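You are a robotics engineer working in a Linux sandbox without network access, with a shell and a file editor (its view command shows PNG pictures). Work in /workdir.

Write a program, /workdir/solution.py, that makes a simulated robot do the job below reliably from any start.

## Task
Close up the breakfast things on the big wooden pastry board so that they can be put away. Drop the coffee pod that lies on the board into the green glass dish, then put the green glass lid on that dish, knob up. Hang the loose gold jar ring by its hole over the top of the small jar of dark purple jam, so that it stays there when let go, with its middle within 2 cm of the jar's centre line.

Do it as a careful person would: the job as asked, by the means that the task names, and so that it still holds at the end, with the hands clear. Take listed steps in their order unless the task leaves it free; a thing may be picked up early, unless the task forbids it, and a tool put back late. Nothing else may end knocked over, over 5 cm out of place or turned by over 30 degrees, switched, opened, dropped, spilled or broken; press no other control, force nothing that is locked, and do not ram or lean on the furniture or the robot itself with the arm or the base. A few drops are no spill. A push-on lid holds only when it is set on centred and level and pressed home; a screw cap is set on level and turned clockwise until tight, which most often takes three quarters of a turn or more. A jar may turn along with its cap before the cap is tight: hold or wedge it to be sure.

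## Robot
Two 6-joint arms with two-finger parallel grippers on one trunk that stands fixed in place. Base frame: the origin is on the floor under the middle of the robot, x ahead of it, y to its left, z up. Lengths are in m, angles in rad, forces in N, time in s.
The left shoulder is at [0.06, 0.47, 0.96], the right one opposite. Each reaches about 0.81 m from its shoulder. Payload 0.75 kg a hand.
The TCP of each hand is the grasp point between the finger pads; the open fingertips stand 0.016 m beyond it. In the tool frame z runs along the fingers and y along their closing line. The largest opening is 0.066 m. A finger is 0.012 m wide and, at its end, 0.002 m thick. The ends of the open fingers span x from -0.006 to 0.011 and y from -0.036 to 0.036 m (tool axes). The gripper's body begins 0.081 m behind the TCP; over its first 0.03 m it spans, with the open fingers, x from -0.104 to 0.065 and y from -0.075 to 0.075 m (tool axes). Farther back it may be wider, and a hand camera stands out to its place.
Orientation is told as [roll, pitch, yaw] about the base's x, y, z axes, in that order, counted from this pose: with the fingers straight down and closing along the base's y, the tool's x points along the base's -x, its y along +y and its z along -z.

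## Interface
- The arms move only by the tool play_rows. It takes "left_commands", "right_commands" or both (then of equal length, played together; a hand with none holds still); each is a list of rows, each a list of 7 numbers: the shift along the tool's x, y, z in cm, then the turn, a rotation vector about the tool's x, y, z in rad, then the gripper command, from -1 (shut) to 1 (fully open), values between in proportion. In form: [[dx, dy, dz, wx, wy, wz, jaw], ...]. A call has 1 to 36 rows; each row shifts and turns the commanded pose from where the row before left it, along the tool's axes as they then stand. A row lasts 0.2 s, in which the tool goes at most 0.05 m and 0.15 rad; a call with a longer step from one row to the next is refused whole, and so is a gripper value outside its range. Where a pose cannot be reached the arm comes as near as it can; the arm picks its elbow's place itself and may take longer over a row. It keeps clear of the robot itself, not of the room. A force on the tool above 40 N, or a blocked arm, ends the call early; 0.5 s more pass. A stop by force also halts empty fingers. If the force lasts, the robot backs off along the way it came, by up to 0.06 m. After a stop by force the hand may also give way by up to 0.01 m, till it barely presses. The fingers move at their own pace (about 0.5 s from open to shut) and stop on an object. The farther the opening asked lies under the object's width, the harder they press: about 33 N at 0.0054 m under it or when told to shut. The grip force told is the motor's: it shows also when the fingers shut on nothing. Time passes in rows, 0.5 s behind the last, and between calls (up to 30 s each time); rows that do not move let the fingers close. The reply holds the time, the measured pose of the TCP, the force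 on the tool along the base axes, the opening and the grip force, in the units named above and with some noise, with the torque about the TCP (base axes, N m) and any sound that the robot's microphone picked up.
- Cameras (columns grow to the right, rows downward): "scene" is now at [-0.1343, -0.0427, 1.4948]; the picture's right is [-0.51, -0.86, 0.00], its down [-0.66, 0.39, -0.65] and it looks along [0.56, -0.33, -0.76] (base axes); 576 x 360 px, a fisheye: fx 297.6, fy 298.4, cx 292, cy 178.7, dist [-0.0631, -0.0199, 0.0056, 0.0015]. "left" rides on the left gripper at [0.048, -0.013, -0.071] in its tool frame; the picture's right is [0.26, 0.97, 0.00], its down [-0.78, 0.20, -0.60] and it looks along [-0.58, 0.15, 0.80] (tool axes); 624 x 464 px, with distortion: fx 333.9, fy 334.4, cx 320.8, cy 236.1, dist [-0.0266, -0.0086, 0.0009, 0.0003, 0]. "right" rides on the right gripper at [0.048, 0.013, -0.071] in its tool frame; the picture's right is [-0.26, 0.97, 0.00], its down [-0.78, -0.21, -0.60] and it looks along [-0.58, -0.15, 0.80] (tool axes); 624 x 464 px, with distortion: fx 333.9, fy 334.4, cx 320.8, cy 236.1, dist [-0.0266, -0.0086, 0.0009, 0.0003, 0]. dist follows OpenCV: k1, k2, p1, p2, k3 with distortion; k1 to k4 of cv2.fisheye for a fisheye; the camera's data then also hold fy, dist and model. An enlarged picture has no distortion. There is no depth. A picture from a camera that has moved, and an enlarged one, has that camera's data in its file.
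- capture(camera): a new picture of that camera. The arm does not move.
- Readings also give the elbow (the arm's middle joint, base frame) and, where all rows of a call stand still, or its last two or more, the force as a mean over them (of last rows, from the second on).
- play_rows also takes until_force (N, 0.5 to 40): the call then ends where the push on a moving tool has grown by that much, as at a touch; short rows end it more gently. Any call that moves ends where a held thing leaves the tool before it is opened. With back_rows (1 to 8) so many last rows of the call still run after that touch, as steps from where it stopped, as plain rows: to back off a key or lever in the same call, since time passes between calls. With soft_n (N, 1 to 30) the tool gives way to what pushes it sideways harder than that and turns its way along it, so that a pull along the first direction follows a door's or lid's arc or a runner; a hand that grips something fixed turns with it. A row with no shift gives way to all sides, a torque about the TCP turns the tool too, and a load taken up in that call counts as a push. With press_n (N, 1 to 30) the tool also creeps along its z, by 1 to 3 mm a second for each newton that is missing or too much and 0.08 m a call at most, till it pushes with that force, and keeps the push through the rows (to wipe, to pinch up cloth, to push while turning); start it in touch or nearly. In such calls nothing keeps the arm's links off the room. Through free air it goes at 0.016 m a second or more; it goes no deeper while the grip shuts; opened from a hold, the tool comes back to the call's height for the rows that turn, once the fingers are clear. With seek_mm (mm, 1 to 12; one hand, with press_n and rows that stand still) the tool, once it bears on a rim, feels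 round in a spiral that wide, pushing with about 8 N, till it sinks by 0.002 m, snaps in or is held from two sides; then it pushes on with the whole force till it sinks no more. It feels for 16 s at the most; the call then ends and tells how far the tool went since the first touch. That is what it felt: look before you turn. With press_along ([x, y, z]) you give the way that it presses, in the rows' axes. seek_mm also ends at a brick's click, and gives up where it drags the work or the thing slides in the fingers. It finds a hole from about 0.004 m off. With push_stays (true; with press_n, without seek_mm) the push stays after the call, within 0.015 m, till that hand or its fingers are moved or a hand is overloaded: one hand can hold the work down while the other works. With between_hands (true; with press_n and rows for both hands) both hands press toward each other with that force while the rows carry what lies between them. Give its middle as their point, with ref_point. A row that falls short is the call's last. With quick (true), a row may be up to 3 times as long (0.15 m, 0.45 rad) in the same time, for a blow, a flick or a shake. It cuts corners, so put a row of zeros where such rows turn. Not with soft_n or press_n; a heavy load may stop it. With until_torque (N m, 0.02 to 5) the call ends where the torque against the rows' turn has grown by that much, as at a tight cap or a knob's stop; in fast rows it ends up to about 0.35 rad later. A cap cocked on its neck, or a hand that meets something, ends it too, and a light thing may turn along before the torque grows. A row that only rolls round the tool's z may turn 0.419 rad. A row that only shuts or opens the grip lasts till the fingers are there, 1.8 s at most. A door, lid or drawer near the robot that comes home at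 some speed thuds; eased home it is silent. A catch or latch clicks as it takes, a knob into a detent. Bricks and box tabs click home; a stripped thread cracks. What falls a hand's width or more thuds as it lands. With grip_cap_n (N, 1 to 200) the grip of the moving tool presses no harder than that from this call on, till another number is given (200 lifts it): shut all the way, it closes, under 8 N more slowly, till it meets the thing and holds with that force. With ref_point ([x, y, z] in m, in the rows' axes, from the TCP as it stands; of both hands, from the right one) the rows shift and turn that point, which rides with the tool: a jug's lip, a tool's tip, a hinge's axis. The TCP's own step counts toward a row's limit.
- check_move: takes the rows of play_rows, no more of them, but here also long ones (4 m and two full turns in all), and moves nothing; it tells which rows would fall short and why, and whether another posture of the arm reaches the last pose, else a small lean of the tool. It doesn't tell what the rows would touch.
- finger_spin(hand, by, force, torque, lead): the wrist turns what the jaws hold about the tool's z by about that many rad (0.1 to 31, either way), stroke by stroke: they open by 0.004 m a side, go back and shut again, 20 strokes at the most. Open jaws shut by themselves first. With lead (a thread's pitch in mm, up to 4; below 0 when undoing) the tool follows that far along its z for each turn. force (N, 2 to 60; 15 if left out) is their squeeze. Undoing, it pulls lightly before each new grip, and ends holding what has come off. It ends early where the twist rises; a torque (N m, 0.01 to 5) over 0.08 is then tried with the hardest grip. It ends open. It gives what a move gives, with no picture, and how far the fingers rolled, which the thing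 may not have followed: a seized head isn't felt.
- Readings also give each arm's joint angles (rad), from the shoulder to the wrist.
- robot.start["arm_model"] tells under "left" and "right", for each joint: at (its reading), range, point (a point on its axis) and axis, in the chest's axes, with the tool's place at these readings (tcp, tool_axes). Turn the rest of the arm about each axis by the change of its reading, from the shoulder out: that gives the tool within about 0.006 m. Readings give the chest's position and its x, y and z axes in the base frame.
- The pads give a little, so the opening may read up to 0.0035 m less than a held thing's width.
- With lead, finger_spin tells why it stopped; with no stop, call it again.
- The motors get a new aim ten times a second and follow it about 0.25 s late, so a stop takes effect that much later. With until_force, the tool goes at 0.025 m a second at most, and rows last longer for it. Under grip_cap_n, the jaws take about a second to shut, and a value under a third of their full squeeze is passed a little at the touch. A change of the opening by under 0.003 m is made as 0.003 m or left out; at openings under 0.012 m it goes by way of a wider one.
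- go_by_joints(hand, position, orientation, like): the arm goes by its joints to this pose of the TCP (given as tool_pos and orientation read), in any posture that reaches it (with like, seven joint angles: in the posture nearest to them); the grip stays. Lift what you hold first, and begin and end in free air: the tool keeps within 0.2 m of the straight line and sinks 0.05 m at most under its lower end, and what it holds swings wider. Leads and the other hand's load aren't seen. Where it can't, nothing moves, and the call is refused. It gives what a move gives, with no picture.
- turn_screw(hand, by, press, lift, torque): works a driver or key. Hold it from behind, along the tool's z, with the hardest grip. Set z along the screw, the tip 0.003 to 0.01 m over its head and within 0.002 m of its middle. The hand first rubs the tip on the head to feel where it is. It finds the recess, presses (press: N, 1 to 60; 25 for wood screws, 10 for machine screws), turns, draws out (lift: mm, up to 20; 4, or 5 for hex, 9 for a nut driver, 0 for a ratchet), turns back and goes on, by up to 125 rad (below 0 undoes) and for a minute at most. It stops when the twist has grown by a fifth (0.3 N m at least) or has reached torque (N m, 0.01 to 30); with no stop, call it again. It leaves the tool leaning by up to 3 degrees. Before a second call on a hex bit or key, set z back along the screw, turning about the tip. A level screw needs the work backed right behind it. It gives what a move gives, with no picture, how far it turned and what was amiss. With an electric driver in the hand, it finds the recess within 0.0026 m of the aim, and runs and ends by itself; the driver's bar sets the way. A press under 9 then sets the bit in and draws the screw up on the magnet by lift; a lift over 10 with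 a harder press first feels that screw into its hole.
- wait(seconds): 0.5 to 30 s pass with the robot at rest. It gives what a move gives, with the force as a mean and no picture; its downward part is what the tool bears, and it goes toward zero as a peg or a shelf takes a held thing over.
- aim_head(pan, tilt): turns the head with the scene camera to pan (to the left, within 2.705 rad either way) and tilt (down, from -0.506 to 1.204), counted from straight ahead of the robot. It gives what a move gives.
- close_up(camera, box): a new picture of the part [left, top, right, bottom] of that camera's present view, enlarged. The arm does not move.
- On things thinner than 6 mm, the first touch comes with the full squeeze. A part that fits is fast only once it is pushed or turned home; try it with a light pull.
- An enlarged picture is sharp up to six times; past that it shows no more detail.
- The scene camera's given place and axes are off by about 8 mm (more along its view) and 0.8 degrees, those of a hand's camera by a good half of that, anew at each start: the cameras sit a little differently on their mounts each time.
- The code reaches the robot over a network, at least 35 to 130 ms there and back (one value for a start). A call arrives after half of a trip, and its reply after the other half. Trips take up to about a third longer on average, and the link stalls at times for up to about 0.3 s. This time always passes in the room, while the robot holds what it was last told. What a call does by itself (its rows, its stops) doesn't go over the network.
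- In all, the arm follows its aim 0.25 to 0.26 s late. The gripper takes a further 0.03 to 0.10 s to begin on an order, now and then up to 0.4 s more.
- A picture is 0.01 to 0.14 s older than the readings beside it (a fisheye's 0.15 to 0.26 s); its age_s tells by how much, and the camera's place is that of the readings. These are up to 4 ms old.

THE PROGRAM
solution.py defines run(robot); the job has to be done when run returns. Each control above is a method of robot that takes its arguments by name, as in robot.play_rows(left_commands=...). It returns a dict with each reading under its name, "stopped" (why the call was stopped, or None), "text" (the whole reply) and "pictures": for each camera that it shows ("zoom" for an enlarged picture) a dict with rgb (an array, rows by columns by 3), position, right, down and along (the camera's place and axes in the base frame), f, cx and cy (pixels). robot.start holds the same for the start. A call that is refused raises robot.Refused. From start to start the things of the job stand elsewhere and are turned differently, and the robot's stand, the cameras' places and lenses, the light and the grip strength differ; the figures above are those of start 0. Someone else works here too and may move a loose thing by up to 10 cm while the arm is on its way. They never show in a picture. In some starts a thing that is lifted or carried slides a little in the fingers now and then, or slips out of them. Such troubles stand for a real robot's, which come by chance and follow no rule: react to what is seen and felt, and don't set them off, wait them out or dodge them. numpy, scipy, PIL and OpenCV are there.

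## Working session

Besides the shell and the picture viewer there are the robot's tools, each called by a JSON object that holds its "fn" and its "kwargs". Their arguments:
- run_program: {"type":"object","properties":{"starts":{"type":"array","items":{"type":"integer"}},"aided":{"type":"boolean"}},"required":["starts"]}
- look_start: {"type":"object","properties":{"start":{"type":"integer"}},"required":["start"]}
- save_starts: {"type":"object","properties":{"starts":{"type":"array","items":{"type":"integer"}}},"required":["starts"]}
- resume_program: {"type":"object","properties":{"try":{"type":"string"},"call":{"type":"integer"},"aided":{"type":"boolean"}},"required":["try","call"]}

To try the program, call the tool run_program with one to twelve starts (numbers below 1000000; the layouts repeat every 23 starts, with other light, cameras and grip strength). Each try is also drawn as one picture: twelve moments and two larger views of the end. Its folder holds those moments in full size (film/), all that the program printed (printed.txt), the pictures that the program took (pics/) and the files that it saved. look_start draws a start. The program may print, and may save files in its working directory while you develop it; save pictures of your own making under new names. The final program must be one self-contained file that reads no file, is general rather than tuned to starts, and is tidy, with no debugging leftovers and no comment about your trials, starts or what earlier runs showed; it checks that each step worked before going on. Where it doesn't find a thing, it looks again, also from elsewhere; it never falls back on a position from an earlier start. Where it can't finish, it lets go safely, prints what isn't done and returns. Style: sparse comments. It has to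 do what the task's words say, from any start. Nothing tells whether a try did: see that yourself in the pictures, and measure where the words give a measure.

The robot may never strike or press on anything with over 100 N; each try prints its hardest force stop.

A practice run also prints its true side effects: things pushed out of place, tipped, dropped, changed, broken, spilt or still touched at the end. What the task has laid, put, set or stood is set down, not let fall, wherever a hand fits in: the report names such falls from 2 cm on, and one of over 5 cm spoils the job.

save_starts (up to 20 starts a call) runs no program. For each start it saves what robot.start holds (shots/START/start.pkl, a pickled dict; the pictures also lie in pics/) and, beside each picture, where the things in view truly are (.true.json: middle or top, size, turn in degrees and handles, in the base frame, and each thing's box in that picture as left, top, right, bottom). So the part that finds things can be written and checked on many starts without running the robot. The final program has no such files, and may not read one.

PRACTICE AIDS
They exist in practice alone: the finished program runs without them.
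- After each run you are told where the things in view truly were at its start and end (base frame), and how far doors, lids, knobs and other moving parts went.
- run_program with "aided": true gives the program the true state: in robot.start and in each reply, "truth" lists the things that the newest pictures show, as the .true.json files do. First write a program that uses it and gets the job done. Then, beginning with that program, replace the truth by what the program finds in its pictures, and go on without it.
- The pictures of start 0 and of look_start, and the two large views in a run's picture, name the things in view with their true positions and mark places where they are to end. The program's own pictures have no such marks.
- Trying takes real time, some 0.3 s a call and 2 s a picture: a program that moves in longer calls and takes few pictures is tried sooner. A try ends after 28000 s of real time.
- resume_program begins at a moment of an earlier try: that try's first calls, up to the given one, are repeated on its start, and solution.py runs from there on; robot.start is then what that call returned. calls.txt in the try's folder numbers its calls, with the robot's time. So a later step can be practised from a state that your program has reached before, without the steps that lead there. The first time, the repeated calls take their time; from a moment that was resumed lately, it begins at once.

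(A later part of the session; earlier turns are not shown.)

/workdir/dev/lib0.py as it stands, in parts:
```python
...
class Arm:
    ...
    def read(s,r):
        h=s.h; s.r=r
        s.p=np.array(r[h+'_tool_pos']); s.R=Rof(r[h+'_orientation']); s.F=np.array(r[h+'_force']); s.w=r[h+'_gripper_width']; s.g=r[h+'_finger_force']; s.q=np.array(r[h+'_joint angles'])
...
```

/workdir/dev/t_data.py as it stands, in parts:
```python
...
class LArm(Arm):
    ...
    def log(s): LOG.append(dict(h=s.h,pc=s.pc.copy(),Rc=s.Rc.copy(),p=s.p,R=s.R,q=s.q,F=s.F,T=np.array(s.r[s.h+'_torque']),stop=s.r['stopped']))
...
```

View /workdir/pics/a.png

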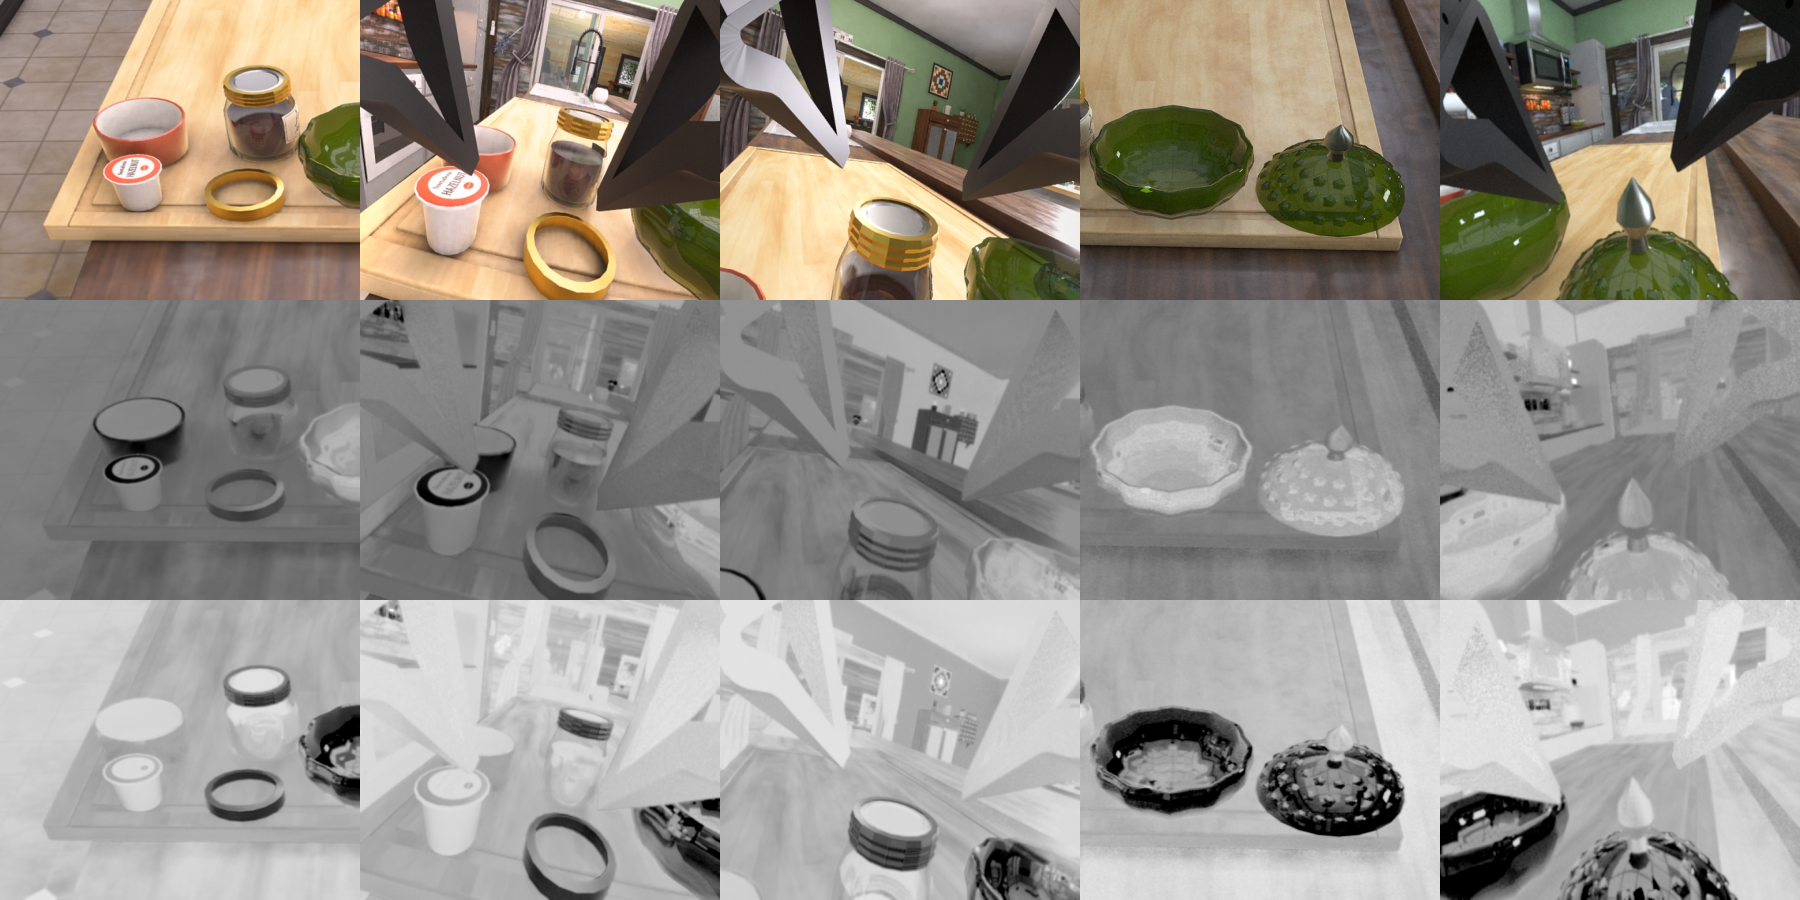

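```bash
cd /workdir; ls; ls dev; ls runs; cat dev/lib0.py; cat dev/t_data.py; cat dev/a1.py
```

```text
dev
pics
runs
shots
solution.py
start0
tab.py
a1.py
a2.py
g.py
lib0.py
m1.py
m2.py
m3.py
mont.py
t_data.py
t_grip.py
t_lid.py
t_lid2.py
t_ring.py
t_ring2.py
t_ring3.py
003_start9
004_start9
005_start9
006_start9
007_start9
008_start9
009_start9
010_start9
011_start9
012_start9
013_start9
014_start9
015_start9
016_start0
016_start1
016_start10
016_start12
016_start15
016_start19
016_start2
016_start21
016_start3
016_start4
016_start6
016_start8
import numpy as np, pickle, cv2
from scipy.spatial.transform import Rotation as Rot
R0=np.diag([-1.,1,-1])
np.set_printoptions(precision=4,suppress=True,linewidth=200)
def Rof(o): return Rot.from_euler('xyz',o).as_matrix()@R0
def oof(R): return Rot.from_matrix(R@R0).as_euler('xyz')
def Rtool(tilt,head): return Rof([0,-tilt,head])
class Arm:
    def __init__(s,robot,h):
        s.robot=robot; s.h=h; s.jaw=1.; s.read(robot.start); s.sh=np.array([0.06,0.47 if h=='left' else -0.47,0.96]); s.Rc=s.R.copy()
    def read(s,r):
        h=s.h; s.r=r
        s.p=np.array(r[h+'_tool_pos']); s.R=Rof(r[h+'_orientation']); s.F=np.array(r[h+'_force']); s.w=r[h+'_gripper_width']; s.g=r[h+'_finger_force']; s.q=np.array(r[h+'_joint angles'])
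    def show(s,tag):
        print(f"{tag:10s} t={s.r['time']} p={s.p} o={oof(s.R)} F={s.F} w={s.w} g={s.g} {s.r['stopped'] or ''}")
    def go(s,p,R):
        s.read(s.robot.go_by_joints(hand=s.h,position=[float(x) for x in p],orientation=[float(x) for x in oof(R)])); s.Rc=R.copy()
    def shift(s,d,rv=np.zeros(3),step=0.02,**kw):
        n=int(max(1,np.ceil(np.linalg.norm(d)/step),np.ceil(np.linalg.norm(rv)/0.1)))
        n=min(n,36)
        rows=[]; dR=Rot.from_rotvec(np.array(rv)/n).as_matrix()
        for i in range(n):
            rows.append([float(x) for x in [*(s.Rc.T@d*100/n),*(s.Rc.T@rv/n),s.jaw]]); s.Rc=dR@s.Rc
        s.read(s.robot.play_rows(**{s.h+'_commands':rows},**kw))
    def move(s,p,R=None,it=1,tol=0.001,**kw):
        for i in range(it):
            d=np.array(p)-s.p
            rv=np.zeros(3) if R is None else Rot.from_matrix(R@s.R.T).as_rotvec()
            if i and np.linalg.norm(d)<tol and np.linalg.norm(rv)<0.01: break
            s.shift(d,rv,**kw)
            if s.r['stopped']: break
    def grip(s,w,**kw):
        s.jaw=float(np.clip(w/0.033-1,-1,1))
        s.read(s.robot.play_rows(**{s.h+'_commands':[[0,0,0,0,0,0,s.jaw]]},**kw))
    def head(s,p): return np.arctan2(p[1]-s.sh[1],p[0]-s.sh[0])
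TR={}
def truth(robot,cam='scene',show=None):
    r=robot.capture(camera=cam)
    for t in r['truth']: TR[t['name']]=t
    if show:
        for t in r['truth']:
            if t['name'] in show: print('    TRUE',t['name'],t['centre'],'tilt',t['tilt'],'yaw',t['yaw'],t['foot_top_z'])
    return r
def C(n): return np.array(TR[n]['centre'])
Z=np.array([0,0,1.])
def proj(p,X):
    X=np.atleast_2d(X)-p['position']
    c=np.stack([X@p['right'],X@p['down'],X@p['along']],1)
    x,y=c[:,0]/c[:,2],c[:,1]/c[:,2]
    d=p.get('dist')
    if p.get('model')=='fisheye':
        r=np.hypot(x,y);t=np.arctan(r);td=t*(1+d[0]*t**2+d[1]*t**4+d[2]*t**6+d[3]*t**8)
        x,y=x*td/r,y*td/r
    return np.stack([x*p['f']+p['cx'],y*p.get('fy',p['f'])+p['cy']],1)
LOG=[];PICS=[]
class LArm(Arm):
    def go(s,p,R): super().go(p,R); s.pc=np.array(p,float); s.log()
    def shift(s,d,rv=np.zeros(3),**kw):
        super().shift(d,rv,**kw); s.pc=s.pc+d; s.log()
    def log(s): LOG.append(dict(h=s.h,pc=s.pc.copy(),Rc=s.Rc.copy(),p=s.p,R=s.R,q=s.q,F=s.F,T=np.array(s.r[s.h+'_torque']),stop=s.r['stopped']))
def tilt_for(a,p,lo):
    for t in range(lo,66,5):
        R=Rtool(np.radians(t),a.head(p))
        if np.linalg.norm(p-0.2*R[:,2]-a.sh)<0.575: break
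    return np.radians(t)
def run(robot):
    L=LArm(robot,'left'); A=LArm(robot,'right')
    L.go([0.3,0.47,1.16],Rtool(0,0)); A.go([0.3,-0.47,1.16],Rtool(0,0))
    robot.aim_head(pan=0.0,tilt=0.75)
    def keep(tag,r,a=None):
        for t in r['truth']: TR[t['name']]=t
        PICS.append(dict(tag=tag,pic=list(r['pictures'].values())[0],truth={k:dict(v) for k,v in TR.items()},arm=None if a is None else dict(h=a.h,p=a.p,R=a.R,q=a.q,w=a.w)))
        return PICS[-1]['pic']
    def look(tag,a): keep(tag,robot.capture(camera=a.h),a)
    p0=keep('scene',robot.capture(camera='scene'))
    def zoom(tag,X,h=50):
        cx,cy=proj(p0,X)[0]; keep(tag,robot.close_up(camera='scene',box=[int(cx-h),int(cy-h),int(cx+h),int(cy+h)]))
    zoom('mid',C('candy dish')+[0,0.03,0],115)
    zoom('zl',(C('coffee pod')+C('preserve jar'))/2); zoom('zr',(C('candy dish')+C('candy dish lid'))/2+[0,0,0.01],60)
    look('park',L); look('park',A)
    up=np.array([0,0,1.])
    def via(a,p,R):
        z=1.12; a.move([a.p[0],a.p[1],max(z,a.p[2])],step=0.04); a.move([p[0],p[1],z],R,step=0.04); a.move(p,R,it=2,step=0.03)
    g=C('coffee pod')+[0,0,0.014]; R=Rtool(np.radians(35),L.head(g)+0.2)
    via(L,g-0.08*R[:,2],R); look('pod8',L)
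    g=C('coffee pod')+[0,0,0.014]; L.move(g-0.045*R[:,2],R,it=3); look('pod4',L)
    R=Rtool(np.radians(35),-0.2); g=C('jar ring')+0.032*R[:,1]+[0,0,0.018]
    via(L,g-0.08*R[:,2],R); look('ring8',L); L.grip(0.03)
    g=C('jar ring')+0.032*R[:,1]+[0,0,0.018]; L.move(g-0.035*R[:,2],R,it=3); look('ring3',L); L.grip(0.066)
    g=C('preserve jar')+[0,0,0.07]; R=Rtool(tilt_for(L,g,50),L.head(g))
    via(L,g-0.05*R[:,2],R); look('jar',L)
    g=C('candy dish')+[0,0,0.05]; R=Rtool(tilt_for(L,g,40),L.head(g))
    via(L,g-0.09*R[:,2]+0.02*up,R); look('dishL',L)
    via(L,np.array([0.3,0.47,1.16]),Rtool(0,0))
    g=C('candy dish')+[0,0,0.11]; th=tilt_for(A,g,40)
    g=C('candy dish lid')+[0,0,0.027]; R=Rtool(th,A.head(g))
    via(A,g-0.11*R[:,2],R); look('lid11',A)
    g=C('candy dish lid')+[0,0,0.027]; A.move(g-0.045*R[:,2],R,it=3); look('lid4',A)
    g=C('candy dish')+[0,0,0.04]; R=Rtool(th,A.head(g)-0.3)
    via(A,g-0.12*R[:,2],R); look('dishR',A)
    pickle.dump(dict(log=LOG,pics=PICS,model=robot.start['arm_model']),open('data.pkl','wb'))
import pickle,glob,numpy as np
from scipy.spatial.transform import Rotation as Rot
np.set_printoptions(precision=3,suppress=True,linewidth=200)
def fk(m,q):
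    R=np.eye(3);t=np.zeros(3);ax=[];pt=[]
    for j in [0,1,3,4,5,6]:
        a=np.array(m['axis'][j]);p=np.array(m['point'][j]);ax.append(R@a);pt.append(R@p+t)
        Rj=Rot.from_rotvec(a*(q[j]-m['at'][j])).as_matrix(); t=t+R@(p-Rj@p); R=R@Rj
    P=R@np.array(m['tcp'])+t
    return P,R@np.array(m['tool_axes']).T,np.array([np.r_[np.cross(a,P-p),a] for a,p in zip(ax,pt)]).T
if __name__=='__main__':
  for f in sorted(glob.glob('runs/016_*/data.pkl')):
    d=pickle.load(open(f,'rb'))
    prev=None;ch=[]
    for p in d['pics']:
        if prev:
            for n,t in p['truth'].items():
                if n in prev and np.abs(np.subtract(t['centre'],prev[n]['centre'])).max()>0.002: ch.append((p['tag'],n))
        prev=p['truth']
    print(f,ch)
    for h in ['left','right']:
        m=d['model'][h]; LE=[];TA=[];DQ=[];pq=None;err=[]
        for e in d['log']:
            if e['h']!=h: continue
            P,R,J=fk(m,e['q']); err.append(np.linalg.norm(P+[0,0,0.96]-e['p']))
            tw=np.r_[e['pc']-e['p'],Rot.from_matrix(e['Rc']@e['R'].T).as_rotvec()]
            q=e['q'][[0,1,3,4,5,6]]
            if pq is not None: LE.append(np.linalg.solve(J,tw)); TA.append(J.T@np.r_[e['F'],e['T']]); DQ.append(q-pq)
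            pq=q
        LE,TA,DQ=map(np.array,(LE,TA,DQ))
        band=[(np.median(LE[DQ[:,j]>0.02,j])-np.median(LE[DQ[:,j]<-0.02,j]))/2*1000 for j in range(6)]
        mid=[(np.median(LE[DQ[:,j]>0.02,j])+np.median(LE[DQ[:,j]<-0.02,j]))/2*1000 for j in range(6)]
        fr=[(np.median(TA[DQ[:,j]>0.02,j])-np.median(TA[DQ[:,j]<-0.02,j]))/2 for j in range(6)]
        if h=='left': print('  band',np.round(band,1),'mid',np.round(mid,1),'fr',np.round(fr,2),'fk',round(max(err),4))
        if 'start19' in f and h=='left': K=(LE,TA,DQ)
  for a,b,c in list(zip(*K))[:20]: print(np.round(c*1000).astype(int),np.round(a*1000,0).astype(int),np.round(b,2))
```

```bash
cd /workdir; cat dev/mont.py dev/m2.py dev/m3.py; ls shots/0 shots/0/pics; cat shots/0/pics/*scene.true.json; cat shots/0/pics/*scene.json
```

```text
import sys,glob,os
from PIL import Image, ImageDraw
# usage: mont.py run pattern cols scale [idx...]
run=sys.argv[1]
if run=='last': run=sorted(glob.glob('/workdir/runs/*'))[-1]
elif not os.path.isdir(run): run=glob.glob(f'/workdir/runs/{run}_*')[0]
pats=sys.argv[2].split(','); cols=int(sys.argv[3]); sc=float(sys.argv[4])
f=sorted(sum([glob.glob(f'{run}/pics/*{p}*.png') for p in pats],[]))
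if len(sys.argv)>5: f=[x for x in f if int(os.path.basename(x).split('_')[0]) in map(int,sys.argv[5:])]
else: f=[x for x in f if not os.path.basename(x).startswith('000')]
ims=[Image.open(x).convert('RGB') for x in f]
w=int(max(i.width for i in ims)*sc); h=int(max(i.height for i in ims)*sc)
im=Image.new('RGB',(w*cols,h*((len(f)+cols-1)//cols)))
for i,(x,a) in enumerate(zip(f,ims)):
    if 'left' in x or 'right' in x: a=a.rotate(180)
    a=a.resize((int(a.width*sc),int(a.height*sc)),Image.LANCZOS); ImageDraw.Draw(a).text((3,3),os.path.basename(x),fill=(0,255,255))
    im.paste(a,((i%cols)*w,(i//cols)*h))
im.save('/workdir/pics/a.png'); print(run,len(f),im.size)
import pickle,glob,numpy as np,cv2,sys
tags=sys.argv[1].split(','); sc=float(sys.argv[2]); idx=[int(x) for x in sys.argv[3].split(',')]
F=sorted(glob.glob('runs/016_*/data.pkl')); rows=[]
for i in idx:
    d=pickle.load(open(F[i],'rb')); row=[]
    for t in tags:
        p=[p for p in d['pics'] if p['tag']==t][0]; im=p['pic']['rgb']
        if p['arm']: im=im[::-1,::-1]
        row.append(cv2.resize(im,(int(624*sc),int(464*sc)),interpolation=cv2.INTER_AREA))
    rows.append(np.hstack(row))
cv2.imwrite('pics/a.png',np.vstack(rows)[...,::-1])
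import pickle,glob,numpy as np,cv2,sys
F=sorted(glob.glob('runs/016_*/data.pkl')); rows=[]
for i,t in [(3,'zl'),(3,'ring8'),(0,'jar'),(8,'zr'),(9,'lid4')]:
    d=pickle.load(open(F[i],'rb'))
    p=[p for p in d['pics'] if p['tag']==t][0]; im=p['pic']['rgb']
    if p['arm']: im=im[::-1,::-1]
    l=np.log(cv2.GaussianBlur(im.astype('f4'),(0,0),1)+10)
    g=l[...,1]-l[...,0]; b=l[...,2]-l[...,1]
    ch=[im]+[np.repeat(np.clip(x,0,255).astype('u1')[...,None],3,2) for x in (150+g*200,220+b*170)]
    rows.append(np.vstack([cv2.resize(c,(360,300),interpolation=cv2.INTER_AREA) for c in ch]))
cv2.imwrite('pics/a.png',np.hstack(rows)[...,::-1])
shots/0:
pics
start.pkl

shots/0/pics:
000_left.json
000_left.png
000_left.true.json
000_right.json
000_right.png
000_right.true.json
000_scene.json
000_scene.png
000_scene.true.json
{"time_s": 0.0, "things": [{"name": "coffee pod", "centre": [0.485, 0.135, 0.956], "size": [0.051, 0.048, 0.044], "yaw": 0.0, "tilt": 0, "foot_top_z": [0.934, 0.978], "box": [110, 171, 129, 195]}, {"name": "candy dish", "centre": [0.505, -0.085, 0.967], "size": [0.148, 0.144, 0.066], "yaw": 0.0, "tilt": 0, "foot_top_z": [0.934, 1.0], "box": [161, 119, 214, 168]}, {"name": "candy dish lid", "centre": [0.505, -0.235, 0.983], "size": [0.142, 0.142, 0.098], "yaw": 0.0, "tilt": 0, "foot_top_z": [0.934, 1.032], "handles": [[0.505, -0.235, 1.009]], "box": [216, 109, 264, 154]}, {"name": "jar ring", "centre": [0.487, 0.04, 0.942], "size": [0.069, 0.071, 0.016], "yaw": 0.0, "tilt": 0, "foot_top_z": [0.934, 0.95], "box": [140, 163, 164, 187]}, {"name": "preserve jar", "centre": [0.58, 0.03, 0.98], "size": [0.07, 0.067, 0.092], "yaw": 0.0, "tilt": 0, "foot_top_z": [0.934, 1.026], "box": [131, 122, 162, 161]}]}{"position": [-0.1343, -0.0427, 1.4948], "right": [-0.5063, -0.8623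, 0.0], "down": [-0.6557, 0.385, -0.6495], "along": [0.5601, -0.3288, -0.7604], "f": 297.6, "cx": 292.0, "cy": 178.7, "fy": 298.4, "dist": [-0.0631, -0.0199, 0.0056, 0.0015], "model": "fisheye", "age_s": 0.215}
```

```bash
cd /workdir; python3 dev/m2.py scene,zl,zr 0.8 0,5; cp pics/a.png pics/b.png; python3 dev/m2.py pod8,ring8,jar,lid11 0.6 0,5,9
```

```text
(no output)
```

View /workdir/pics/b.png

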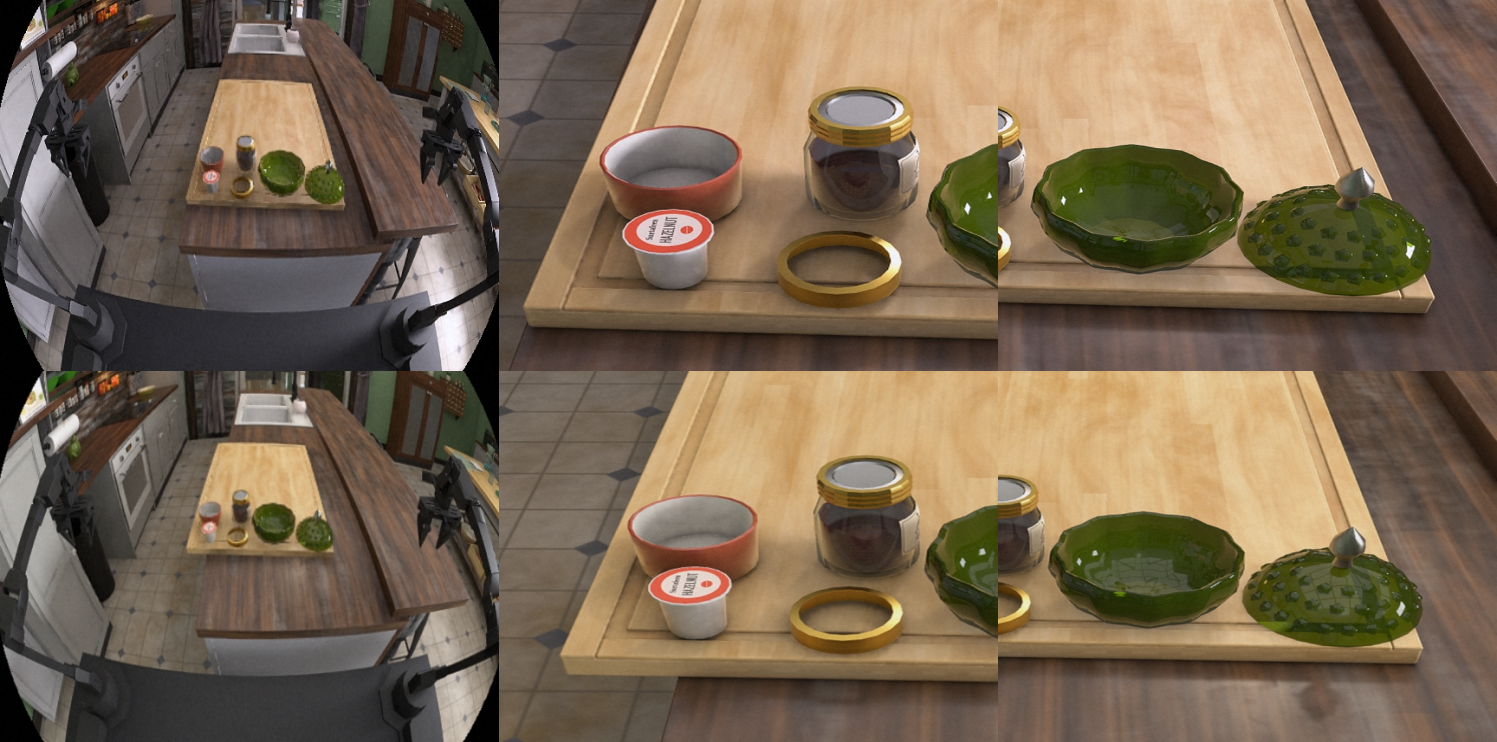

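View /workdir/pics/a.png

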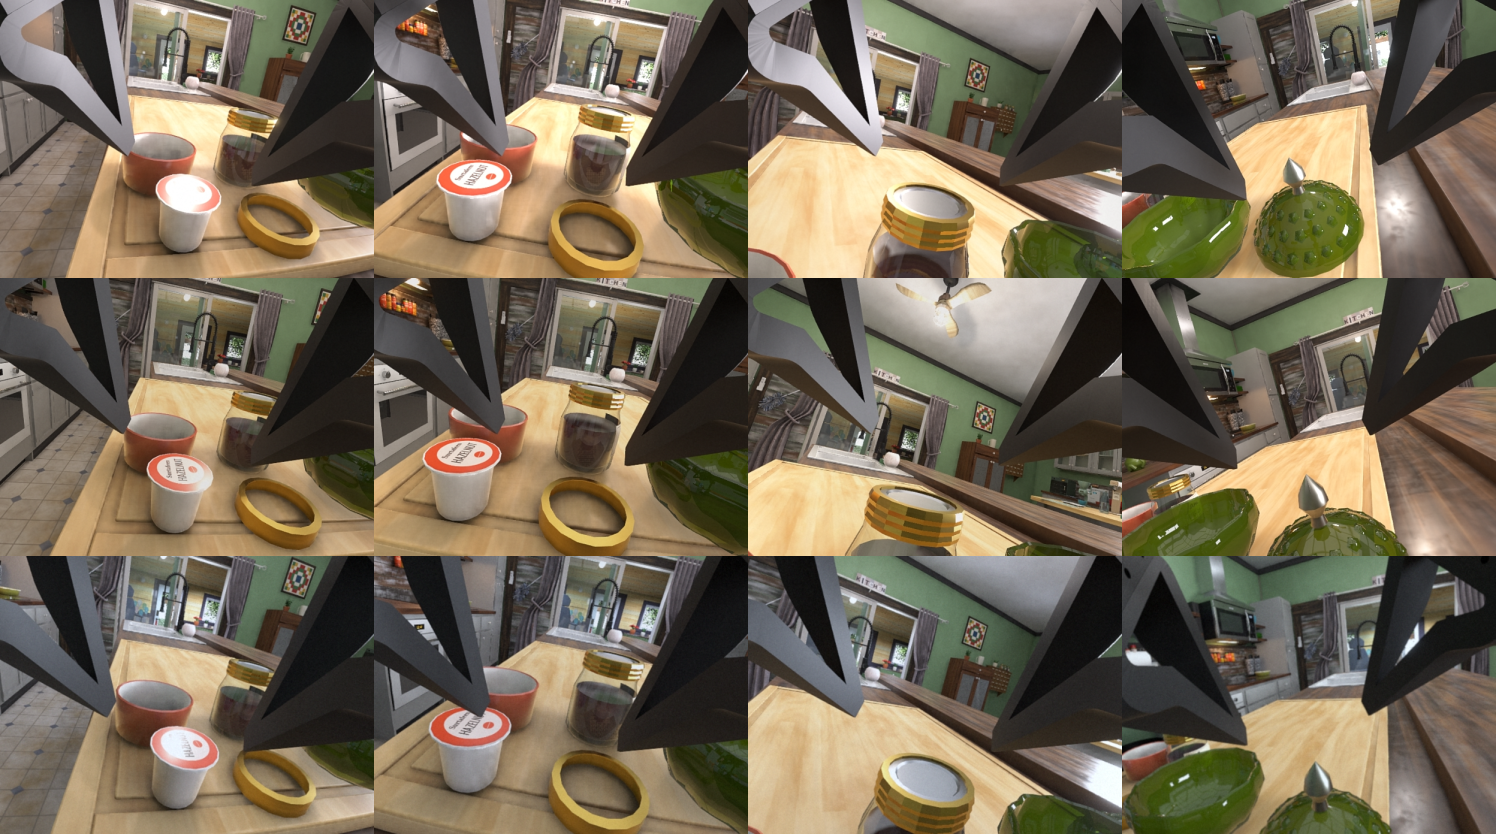

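```bash
mkdir -p /workdir/src; cd /workdir; cat > src/10_head.py <<'EOF'
import cv2
import numpy as np
from scipy.spatial.transform import Rotation

UP = np.array([0.0, 0.0, 1.0])


def unit(v):
    return v / np.linalg.norm(v, axis=-1, keepdims=True)


def turn(rotvec):
    return Rotation.from_rotvec(rotvec).as_matrix()


def rotvec(matrix):
    return Rotation.from_matrix(matrix).as_rotvec()


def across(axis):
    """Two unit vectors square to an axis."""
    first = unit(np.cross(axis, np.eye(3)[np.argmin(np.abs(axis))]))
    return np.array([first, np.cross(axis, first)])


EOF
cat > dev/vis0.py <<'EOF'
# Contrast of a part against its surround, as weights on (green-red, blue-green, brightness).
GOLD = (0.0, -2.5, 0.0)
GREEN = (2.5, -1.0, 0.0)
WHITE = (3.0, 3.0, 0.0)
RED = (-3.0, 0.5, 0.0)
DARK = (0.0, 0.0, -1.5)
SILVER = (0.0, 3.0, 0.0)

def neg(c): return tuple(-x for x in c)

# name: (profile (r, h) in mm, contrast, samples, hidden by, seen through)
SHAPES = {
 'pod': dict(
    flange=([(24.8, 44)], None, 0, [], []),
    label=([(17.3, 44)], (3.0, 0, 0), 24, [], []),
    rim=([(23.3, 44)], (-3.0, 0, 0), 24, [], []),
    body=([(16.5, 0), (17.7, 1.5), (22.0, 40)], WHITE, 48, ['flange'], [])),
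 'ring': dict(
    outer=([(35, 0), (35, 16)], GOLD, 56, [], []),
    top=([(29, 16)], neg(GOLD), 40, [], ['bottom']),
    bottom=([(29, 0)], neg(GOLD), 40, [], ['top'])),
 'jar': dict(
    band=([(30, 77), (30, 90), (28, 92)], GOLD, 56, [], []),
    disc=([(23, 92)], SILVER, 32, [], []),
    jam=([(27, 6), (29, 12), (29, 52), (24, 62)], DARK, 32, ['band'], [])),
 'dish': dict(
    bowl=([(40, 0), (62, 20), (72, 45), (73, 64)], GREEN, 80, [], [])),
 'lid': dict(
    dome=([(71, 0), (66, 15), (55, 32), (35, 46), (12, 52)], GREEN, 64, ['knob'], []),
    knob=([(6, 62), (13.5, 74), (10, 84), (1, 98)], SILVER, 32, [], [])),
 'bowl': dict(
    wall=([(38, 0), (42, 8), (43, 45)], RED, 48, [], []),
    inside=([(40, 45)], neg(RED), 40, [], [])),
}
ANGLES = np.linspace(0, 2 * np.pi, 40, endpoint=False)
CIRCLE = np.stack([np.cos(ANGLES), np.sin(ANGLES)], 1)


def solid(profile, foot, axis):
    profile = np.array(profile) / 1000
    rim = CIRCLE @ across(axis)
    return (foot + profile[:, :1, None] * rim + profile[:, 1:, None] * axis).reshape(-1, 3)


def outline(kind, foot, axis, eye, covers=()):
    """Points, outward normals and contrasts of the edges that a thing shows to an eye."""
    view = unit(foot - eye)
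    plane = across(view)

    def flat(points):
        return ((points - eye) @ plane.T / np.maximum((points - eye) @ view, 0.005)[:, None]).astype(np.float32)

    def hull(points):
        order = cv2.convexHull(flat(points) * 1000, returnPoints=False)[:, 0]
        return points[np.append(order, order[0])]

    def within(points, border):
        edge, offset = np.diff(flat(border), axis=0), flat(points)[:, None] - flat(border)[:-1]
        return np.all(edge[:, 0] * offset[..., 1] >= edge[:, 1] * offset[..., 0], axis=1)

    parts = SHAPES[kind]
    hulls = {name: hull(solid(part[0], foot, axis)) for name, part in parts.items()}
    covers = [hull(c) for c in covers]
    found = []
    for k,(name, (_, contrast, count, behind, through)) in enumerate(parts.items()):
        if not count:
            continue
        border = hulls[name]
        arc = np.append(0, np.cumsum(np.linalg.norm(np.diff(flat(border), axis=0), axis=1)))
        at = (np.arange(count) + 0.5) / count * arc[-1]
        points = np.stack([np.interp(at, arc, border[:, i]) for i in range(3)], 1)
        normals = unit(np.cross(np.diff(border, axis=0)[np.searchsorted(arc, at) - 1], points - eye))
        seen = np.ones(count, bool)
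        for other in [hulls[n] for n in behind] + covers:
            seen &= ~within(points, other)
        for other in through:
            seen &= within(points, hulls[other])
        found.append(np.hstack([points, normals, np.tile(contrast, (count, 1)), np.full((count,1),k)])[seen])
    return np.split(np.vstack(found), [3,6,9], axis=1)


class View:
    def __init__(self, picture):
        self.rgb = picture['rgb']
        self.eye = np.array(picture['position'], float)
        self.axes = Rotation.from_matrix([picture[k] for k in ('right', 'down', 'along')]).as_matrix()
        self.focal = np.array([picture['f'], picture.get('fy', picture['f'])])
        self.centre = np.array([picture['cx'], picture['cy']])
        self.dist = picture.get('dist')
        self.fisheye = picture.get('model') == 'fisheye'
        self.layers = {}

    def project(self, points):
        local = (points - self.eye) @ self.axes.T
        xy = local[..., :2] / np.maximum(local[..., 2:], 1e-3)
        r2 = np.sum(xy ** 2, -1, keepdims=True) + 1e-12
        if self.fisheye:
            angle = np.arctan(np.sqrt(r2))
            xy = xy * angle * np.polyval([*self.dist[::-1], 1], angle ** 2) / np.sqrt(r2)
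        elif self.dist is not None:
            k1, k2, p1, p2, k3 = self.dist
            skew = np.array([p2, p1])
            xy = xy * (np.polyval([k3, k2, k1, 1], np.minimum(r2, 3)) + 2 * (xy @ skew)[..., None]) + r2 * skew
        return xy * self.focal + self.centre

    def sample(self, points, blur):
        """Colour at 3D points, smoothed by about blur metres; NaN outside the picture."""
        distance = np.linalg.norm(points.reshape(-1, 3).mean(0) - self.eye)
        level = int(np.clip(np.round(2 * np.log2(blur * self.focal[0] / distance)), 0, 7))
        if level not in self.layers:
            r, g, b = cv2.split(np.log(cv2.GaussianBlur(self.rgb.astype(np.float32), (0, 0), 0.7) + 10))
            self.layers[level] = cv2.GaussianBlur(cv2.merge([g - r, b - g, g]), (0, 0), 0.7 * 2 ** (level / 2))
        pixels = self.project(points).astype(np.float32)
        return cv2.remap(self.layers[level], pixels, None, cv2.INTER_LINEAR, borderValue=(np.nan,) * 3)

    def agreement(self, edges, shifts, gap):
        points, normals, contrast = edges[:3]
        moved = points + shifts[:, None]
        step = self.sample(moved - gap * normals, 0.7 * gap) - self.sample(moved + gap * normals, 0.7 * gap)
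        return np.nan_to_num(np.tanh(np.sum(step * contrast, -1))).mean(1)

    def offsets(self, edges, reach):
        """How far out along its normal each edge lies in the picture, and how clear it is."""
        points, normals, contrast = edges[:3]
        steps = np.linspace(-1.25, 1.25, 31) * reach
        line = np.sum(self.sample(points[:, None] + steps[:, None] * normals[:, None], reach / 8) * contrast[:, None], -1)
        drop = np.maximum(np.nan_to_num(line[:, :-6] - line[:, 6:]), 0)
        steps = steps[3:-3]
        best = np.argmax(drop * np.exp(-(steps / reach) ** 2), 1)
        near = drop ** 3 * (np.abs(np.arange(len(steps)) - best[:, None]) <= 4) + 1e-9
        return near @ steps / near.sum(1), np.tanh(2 * drop[np.arange(len(best)), best])


def refine(view, kind, foot, axis, give, reaches=(6, 4, 3, 2, 2), covers=(), dbg=None):
    """Fits a thing's edges. give: how far (x, y, z in m, lean in rad) it may plausibly be from the guess."""
    prior = np.diag(1 / np.array([*give[:3], give[3], give[3], give[3]]) ** 2)
    total = np.zeros(6)
    for reach in np.array(reaches) / 1000:
        edges = outline(kind, foot, axis, view.eye, covers)
        offset, clear = view.offsets(edges, reach)
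        points, normals = edges[:2]
        jacobian = np.hstack([normals, np.cross(points - foot, normals)])
        step = np.zeros(6)
        for scale in (1.0, 0.5, 0.3, 0.3):
            miss = (offset - jacobian @ step) / (scale * reach)
            weight = clear / (1 + miss ** 2) ** 2 / 0.001 ** 2
            step = np.linalg.solve(jacobian.T * weight @ jacobian + prior, jacobian.T * weight @ offset - prior @ total)
        total += step
        foot, axis = foot + step[:3], turn(step[3:]) @ axis
    score = np.mean(clear / (1 + (miss / 2) ** 2))
    if dbg is not None: dbg.update(edges=edges, res=offset - jacobian @ step, clear=clear)
    return foot, axis, score
EOF
cat > dev/ds.py <<'EOF'
import pickle,glob,numpy as np,cv2,sys,time
np.set_printoptions(precision=4,suppress=True,linewidth=200)
NAMES={'pod':'coffee pod','ring':'jar ring','jar':'preserve jar','dish':'candy dish','lid':'candy dish lid'}
FILES=sorted(glob.glob('/workdir/runs/016_*/data.pkl'))
def load(i):
    d=pickle.load(open(FILES[i],'rb')); o={}
    for p in d['pics']:
        o[p['tag']+(p['arm']['h'][0].upper() if p['tag']=='park' else '')]=p
    return o
def tfoot(p,k):
    if k=='bowl': return tfoot(p,'dish')+[0.07,0.23,0]
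    t=p['truth'][NAMES[k]]; return np.array([*t['centre'][:2],t['foot_top_z'][0]])
def crop(view,pts_list,size=400,flip=False,margin=1.25):
    uv=np.vstack([view.project(p) for p in pts_list]); c=(uv.max(0)+uv.min(0))/2; h=(uv.max(0)-uv.min(0)).max()/2*margin
    s=size/(2*h)*(-1 if flip else 1)
    M=np.array([[s,0,size/2-s*c[0]],[0,s,size/2-s*c[1]]])
    im=cv2.warpAffine(view.rgb,M,(size,size),flags=cv2.INTER_CUBIC)
    for p,col in zip(pts_list,[(255,0,255),(0,255,255),(0,0,255)]):
        for u in view.project(p): cv2.circle(im,tuple(np.round((M[:,:2]@u+M[:,2])*8).astype(int)),10,col,-1,cv2.LINE_AA,3)
    return im
def save(ims,cols,name='a'):
    while len(ims)%cols: ims.append(np.zeros_like(ims[0]))
    cv2.imwrite(f'/workdir/pics/{name}.png',np.vstack([np.hstack(ims[i:i+cols]) for i in range(0,len(ims),cols)])[...,::-1])
EOF
cat > dev/v1.py <<'EOF'
exec(open('src/10_head.py').read());exec(open('dev/vis0.py').read());exec(open('dev/ds.py').read())
def local(view,kind,foot,axis,r=0.04,step=0.003,depths=(-0.03,-0.015,0,0.015,0.03),gap=0.003):
    d=unit(foot-view.eye); g=np.arange(-r,r+1e-6,step); S=np.stack(np.meshgrid(g,g),-1).reshape(-1,2)@across(d)
    best=[]
    for z in depths:
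        e=outline(kind,foot+z*d,axis,view.eye); sc=view.agreement(e,S,gap); i=sc.argmax(); best.append((sc[i],foot+z*d+S[i]))
    return max(best,key=lambda b:b[0])
if __name__=='__main__':
  D=load(int(sys.argv[1])); ims=[]
  for tag,k in [('zl','pod'),('zl','ring'),('zl','jar'),('zr','dish'),('zr','lid'),('zl','bowl'),('pod8','pod'),('ring8','ring'),('ring8','jar'),('dishL','dish'),('lid11','lid'),('jar','jar')]:
    p=D[tag]; v=View(p['pic']); t=time.time()
    s,f=local(v,k,tfoot(p,k),UP); dbg={}
    f2,a,sc=refine(v,k,f,UP,(0.02,0.02,0.02,0.06 if p['arm'] else 0.01),dbg=dbg)
    print(tag,k,round(s,2),(f-tfoot(p,k))*1000,(f2-tfoot(p,k))*1000,a,round(sc,2),round(time.time()-t,2))
    ims.append(crop(v,[outline(k,f2,a,v.eye)[0]],380,p['arm'] is not None))
  save(ims,4)
EOF
python3 dev/v1.py 5
```

```text
zl pod 0.62 [  5.1333 -13.7773   2.1991] [ -3.0606 -14.3881   7.7345] [-0.0015 -0.001   1.    ] 0.75 0.13
zl ring 0.67 [-20.9271 -13.1437  20.3543] [  1.8032 -11.9028   1.4397] [0.007  0.0012 1.    ] 0.56 0.08
zl jar 0.59 [-10.3191 -11.8302  10.1766] [-10.2621 -13.3598   9.8646] [-0.0035 -0.0002  1.    ] 0.58 0.1
zr dish 0.62 [ 14.1499 -11.9912  -5.1951] [ 38.7469 -15.1516 -21.0326] [ 0.0034 -0.0022  1.    ] 0.4 0.07
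zr lid 0.62 [ 21.8534 -17.577  -15.4426] [ 23.1951 -16.3651 -15.9801] [-0.0005 -0.0018  1.    ] 0.5 0.08
zl bowl 0.37 [ 16.7767 -11.1597  -6.3248] [ 11.6719 -12.0336  -2.98  ] [-0.0048  0.0017  1.    ] 0.57 0.11
pod8 pod 0.49 [1.5745 0.985  1.2453] [-1.4198  1.0504  1.3907] [ 0.0155 -0.001   0.9999] 0.64 0.09
ring8 ring 0.61 [-0.0395  3.8836 -1.3841] [-0.024   2.3929 -2.483 ] [ 0.0547 -0.0112  0.9984] 0.52 0.11
ring8 jar 0.44 [-3.3012  0.9781 -6.1762] [ 1.2588  1.5138 -6.6287] [ 0.036  -0.0066  0.9993] 0.54 0.12
dishL dish 0.28 [ 33.5837  -7.1093 -10.5162] [ 37.4912  -7.6177 -11.6866] [-0.0129 -0.0193  0.9997] 0.2 0.08
lid11 lid 0.32 [-17.8009 -11.8597  -0.689 ] [-25.3529 -15.6358   2.7228] [-0.0081  0.0143  0.9999] 0.26 0.1
jar jar 0.43 [2.4719 3.7153 0.2939] [ 7.7412  1.1125 -1.5889] [-0.0027 -0.0032  1.    ] 0.64 0.13
```

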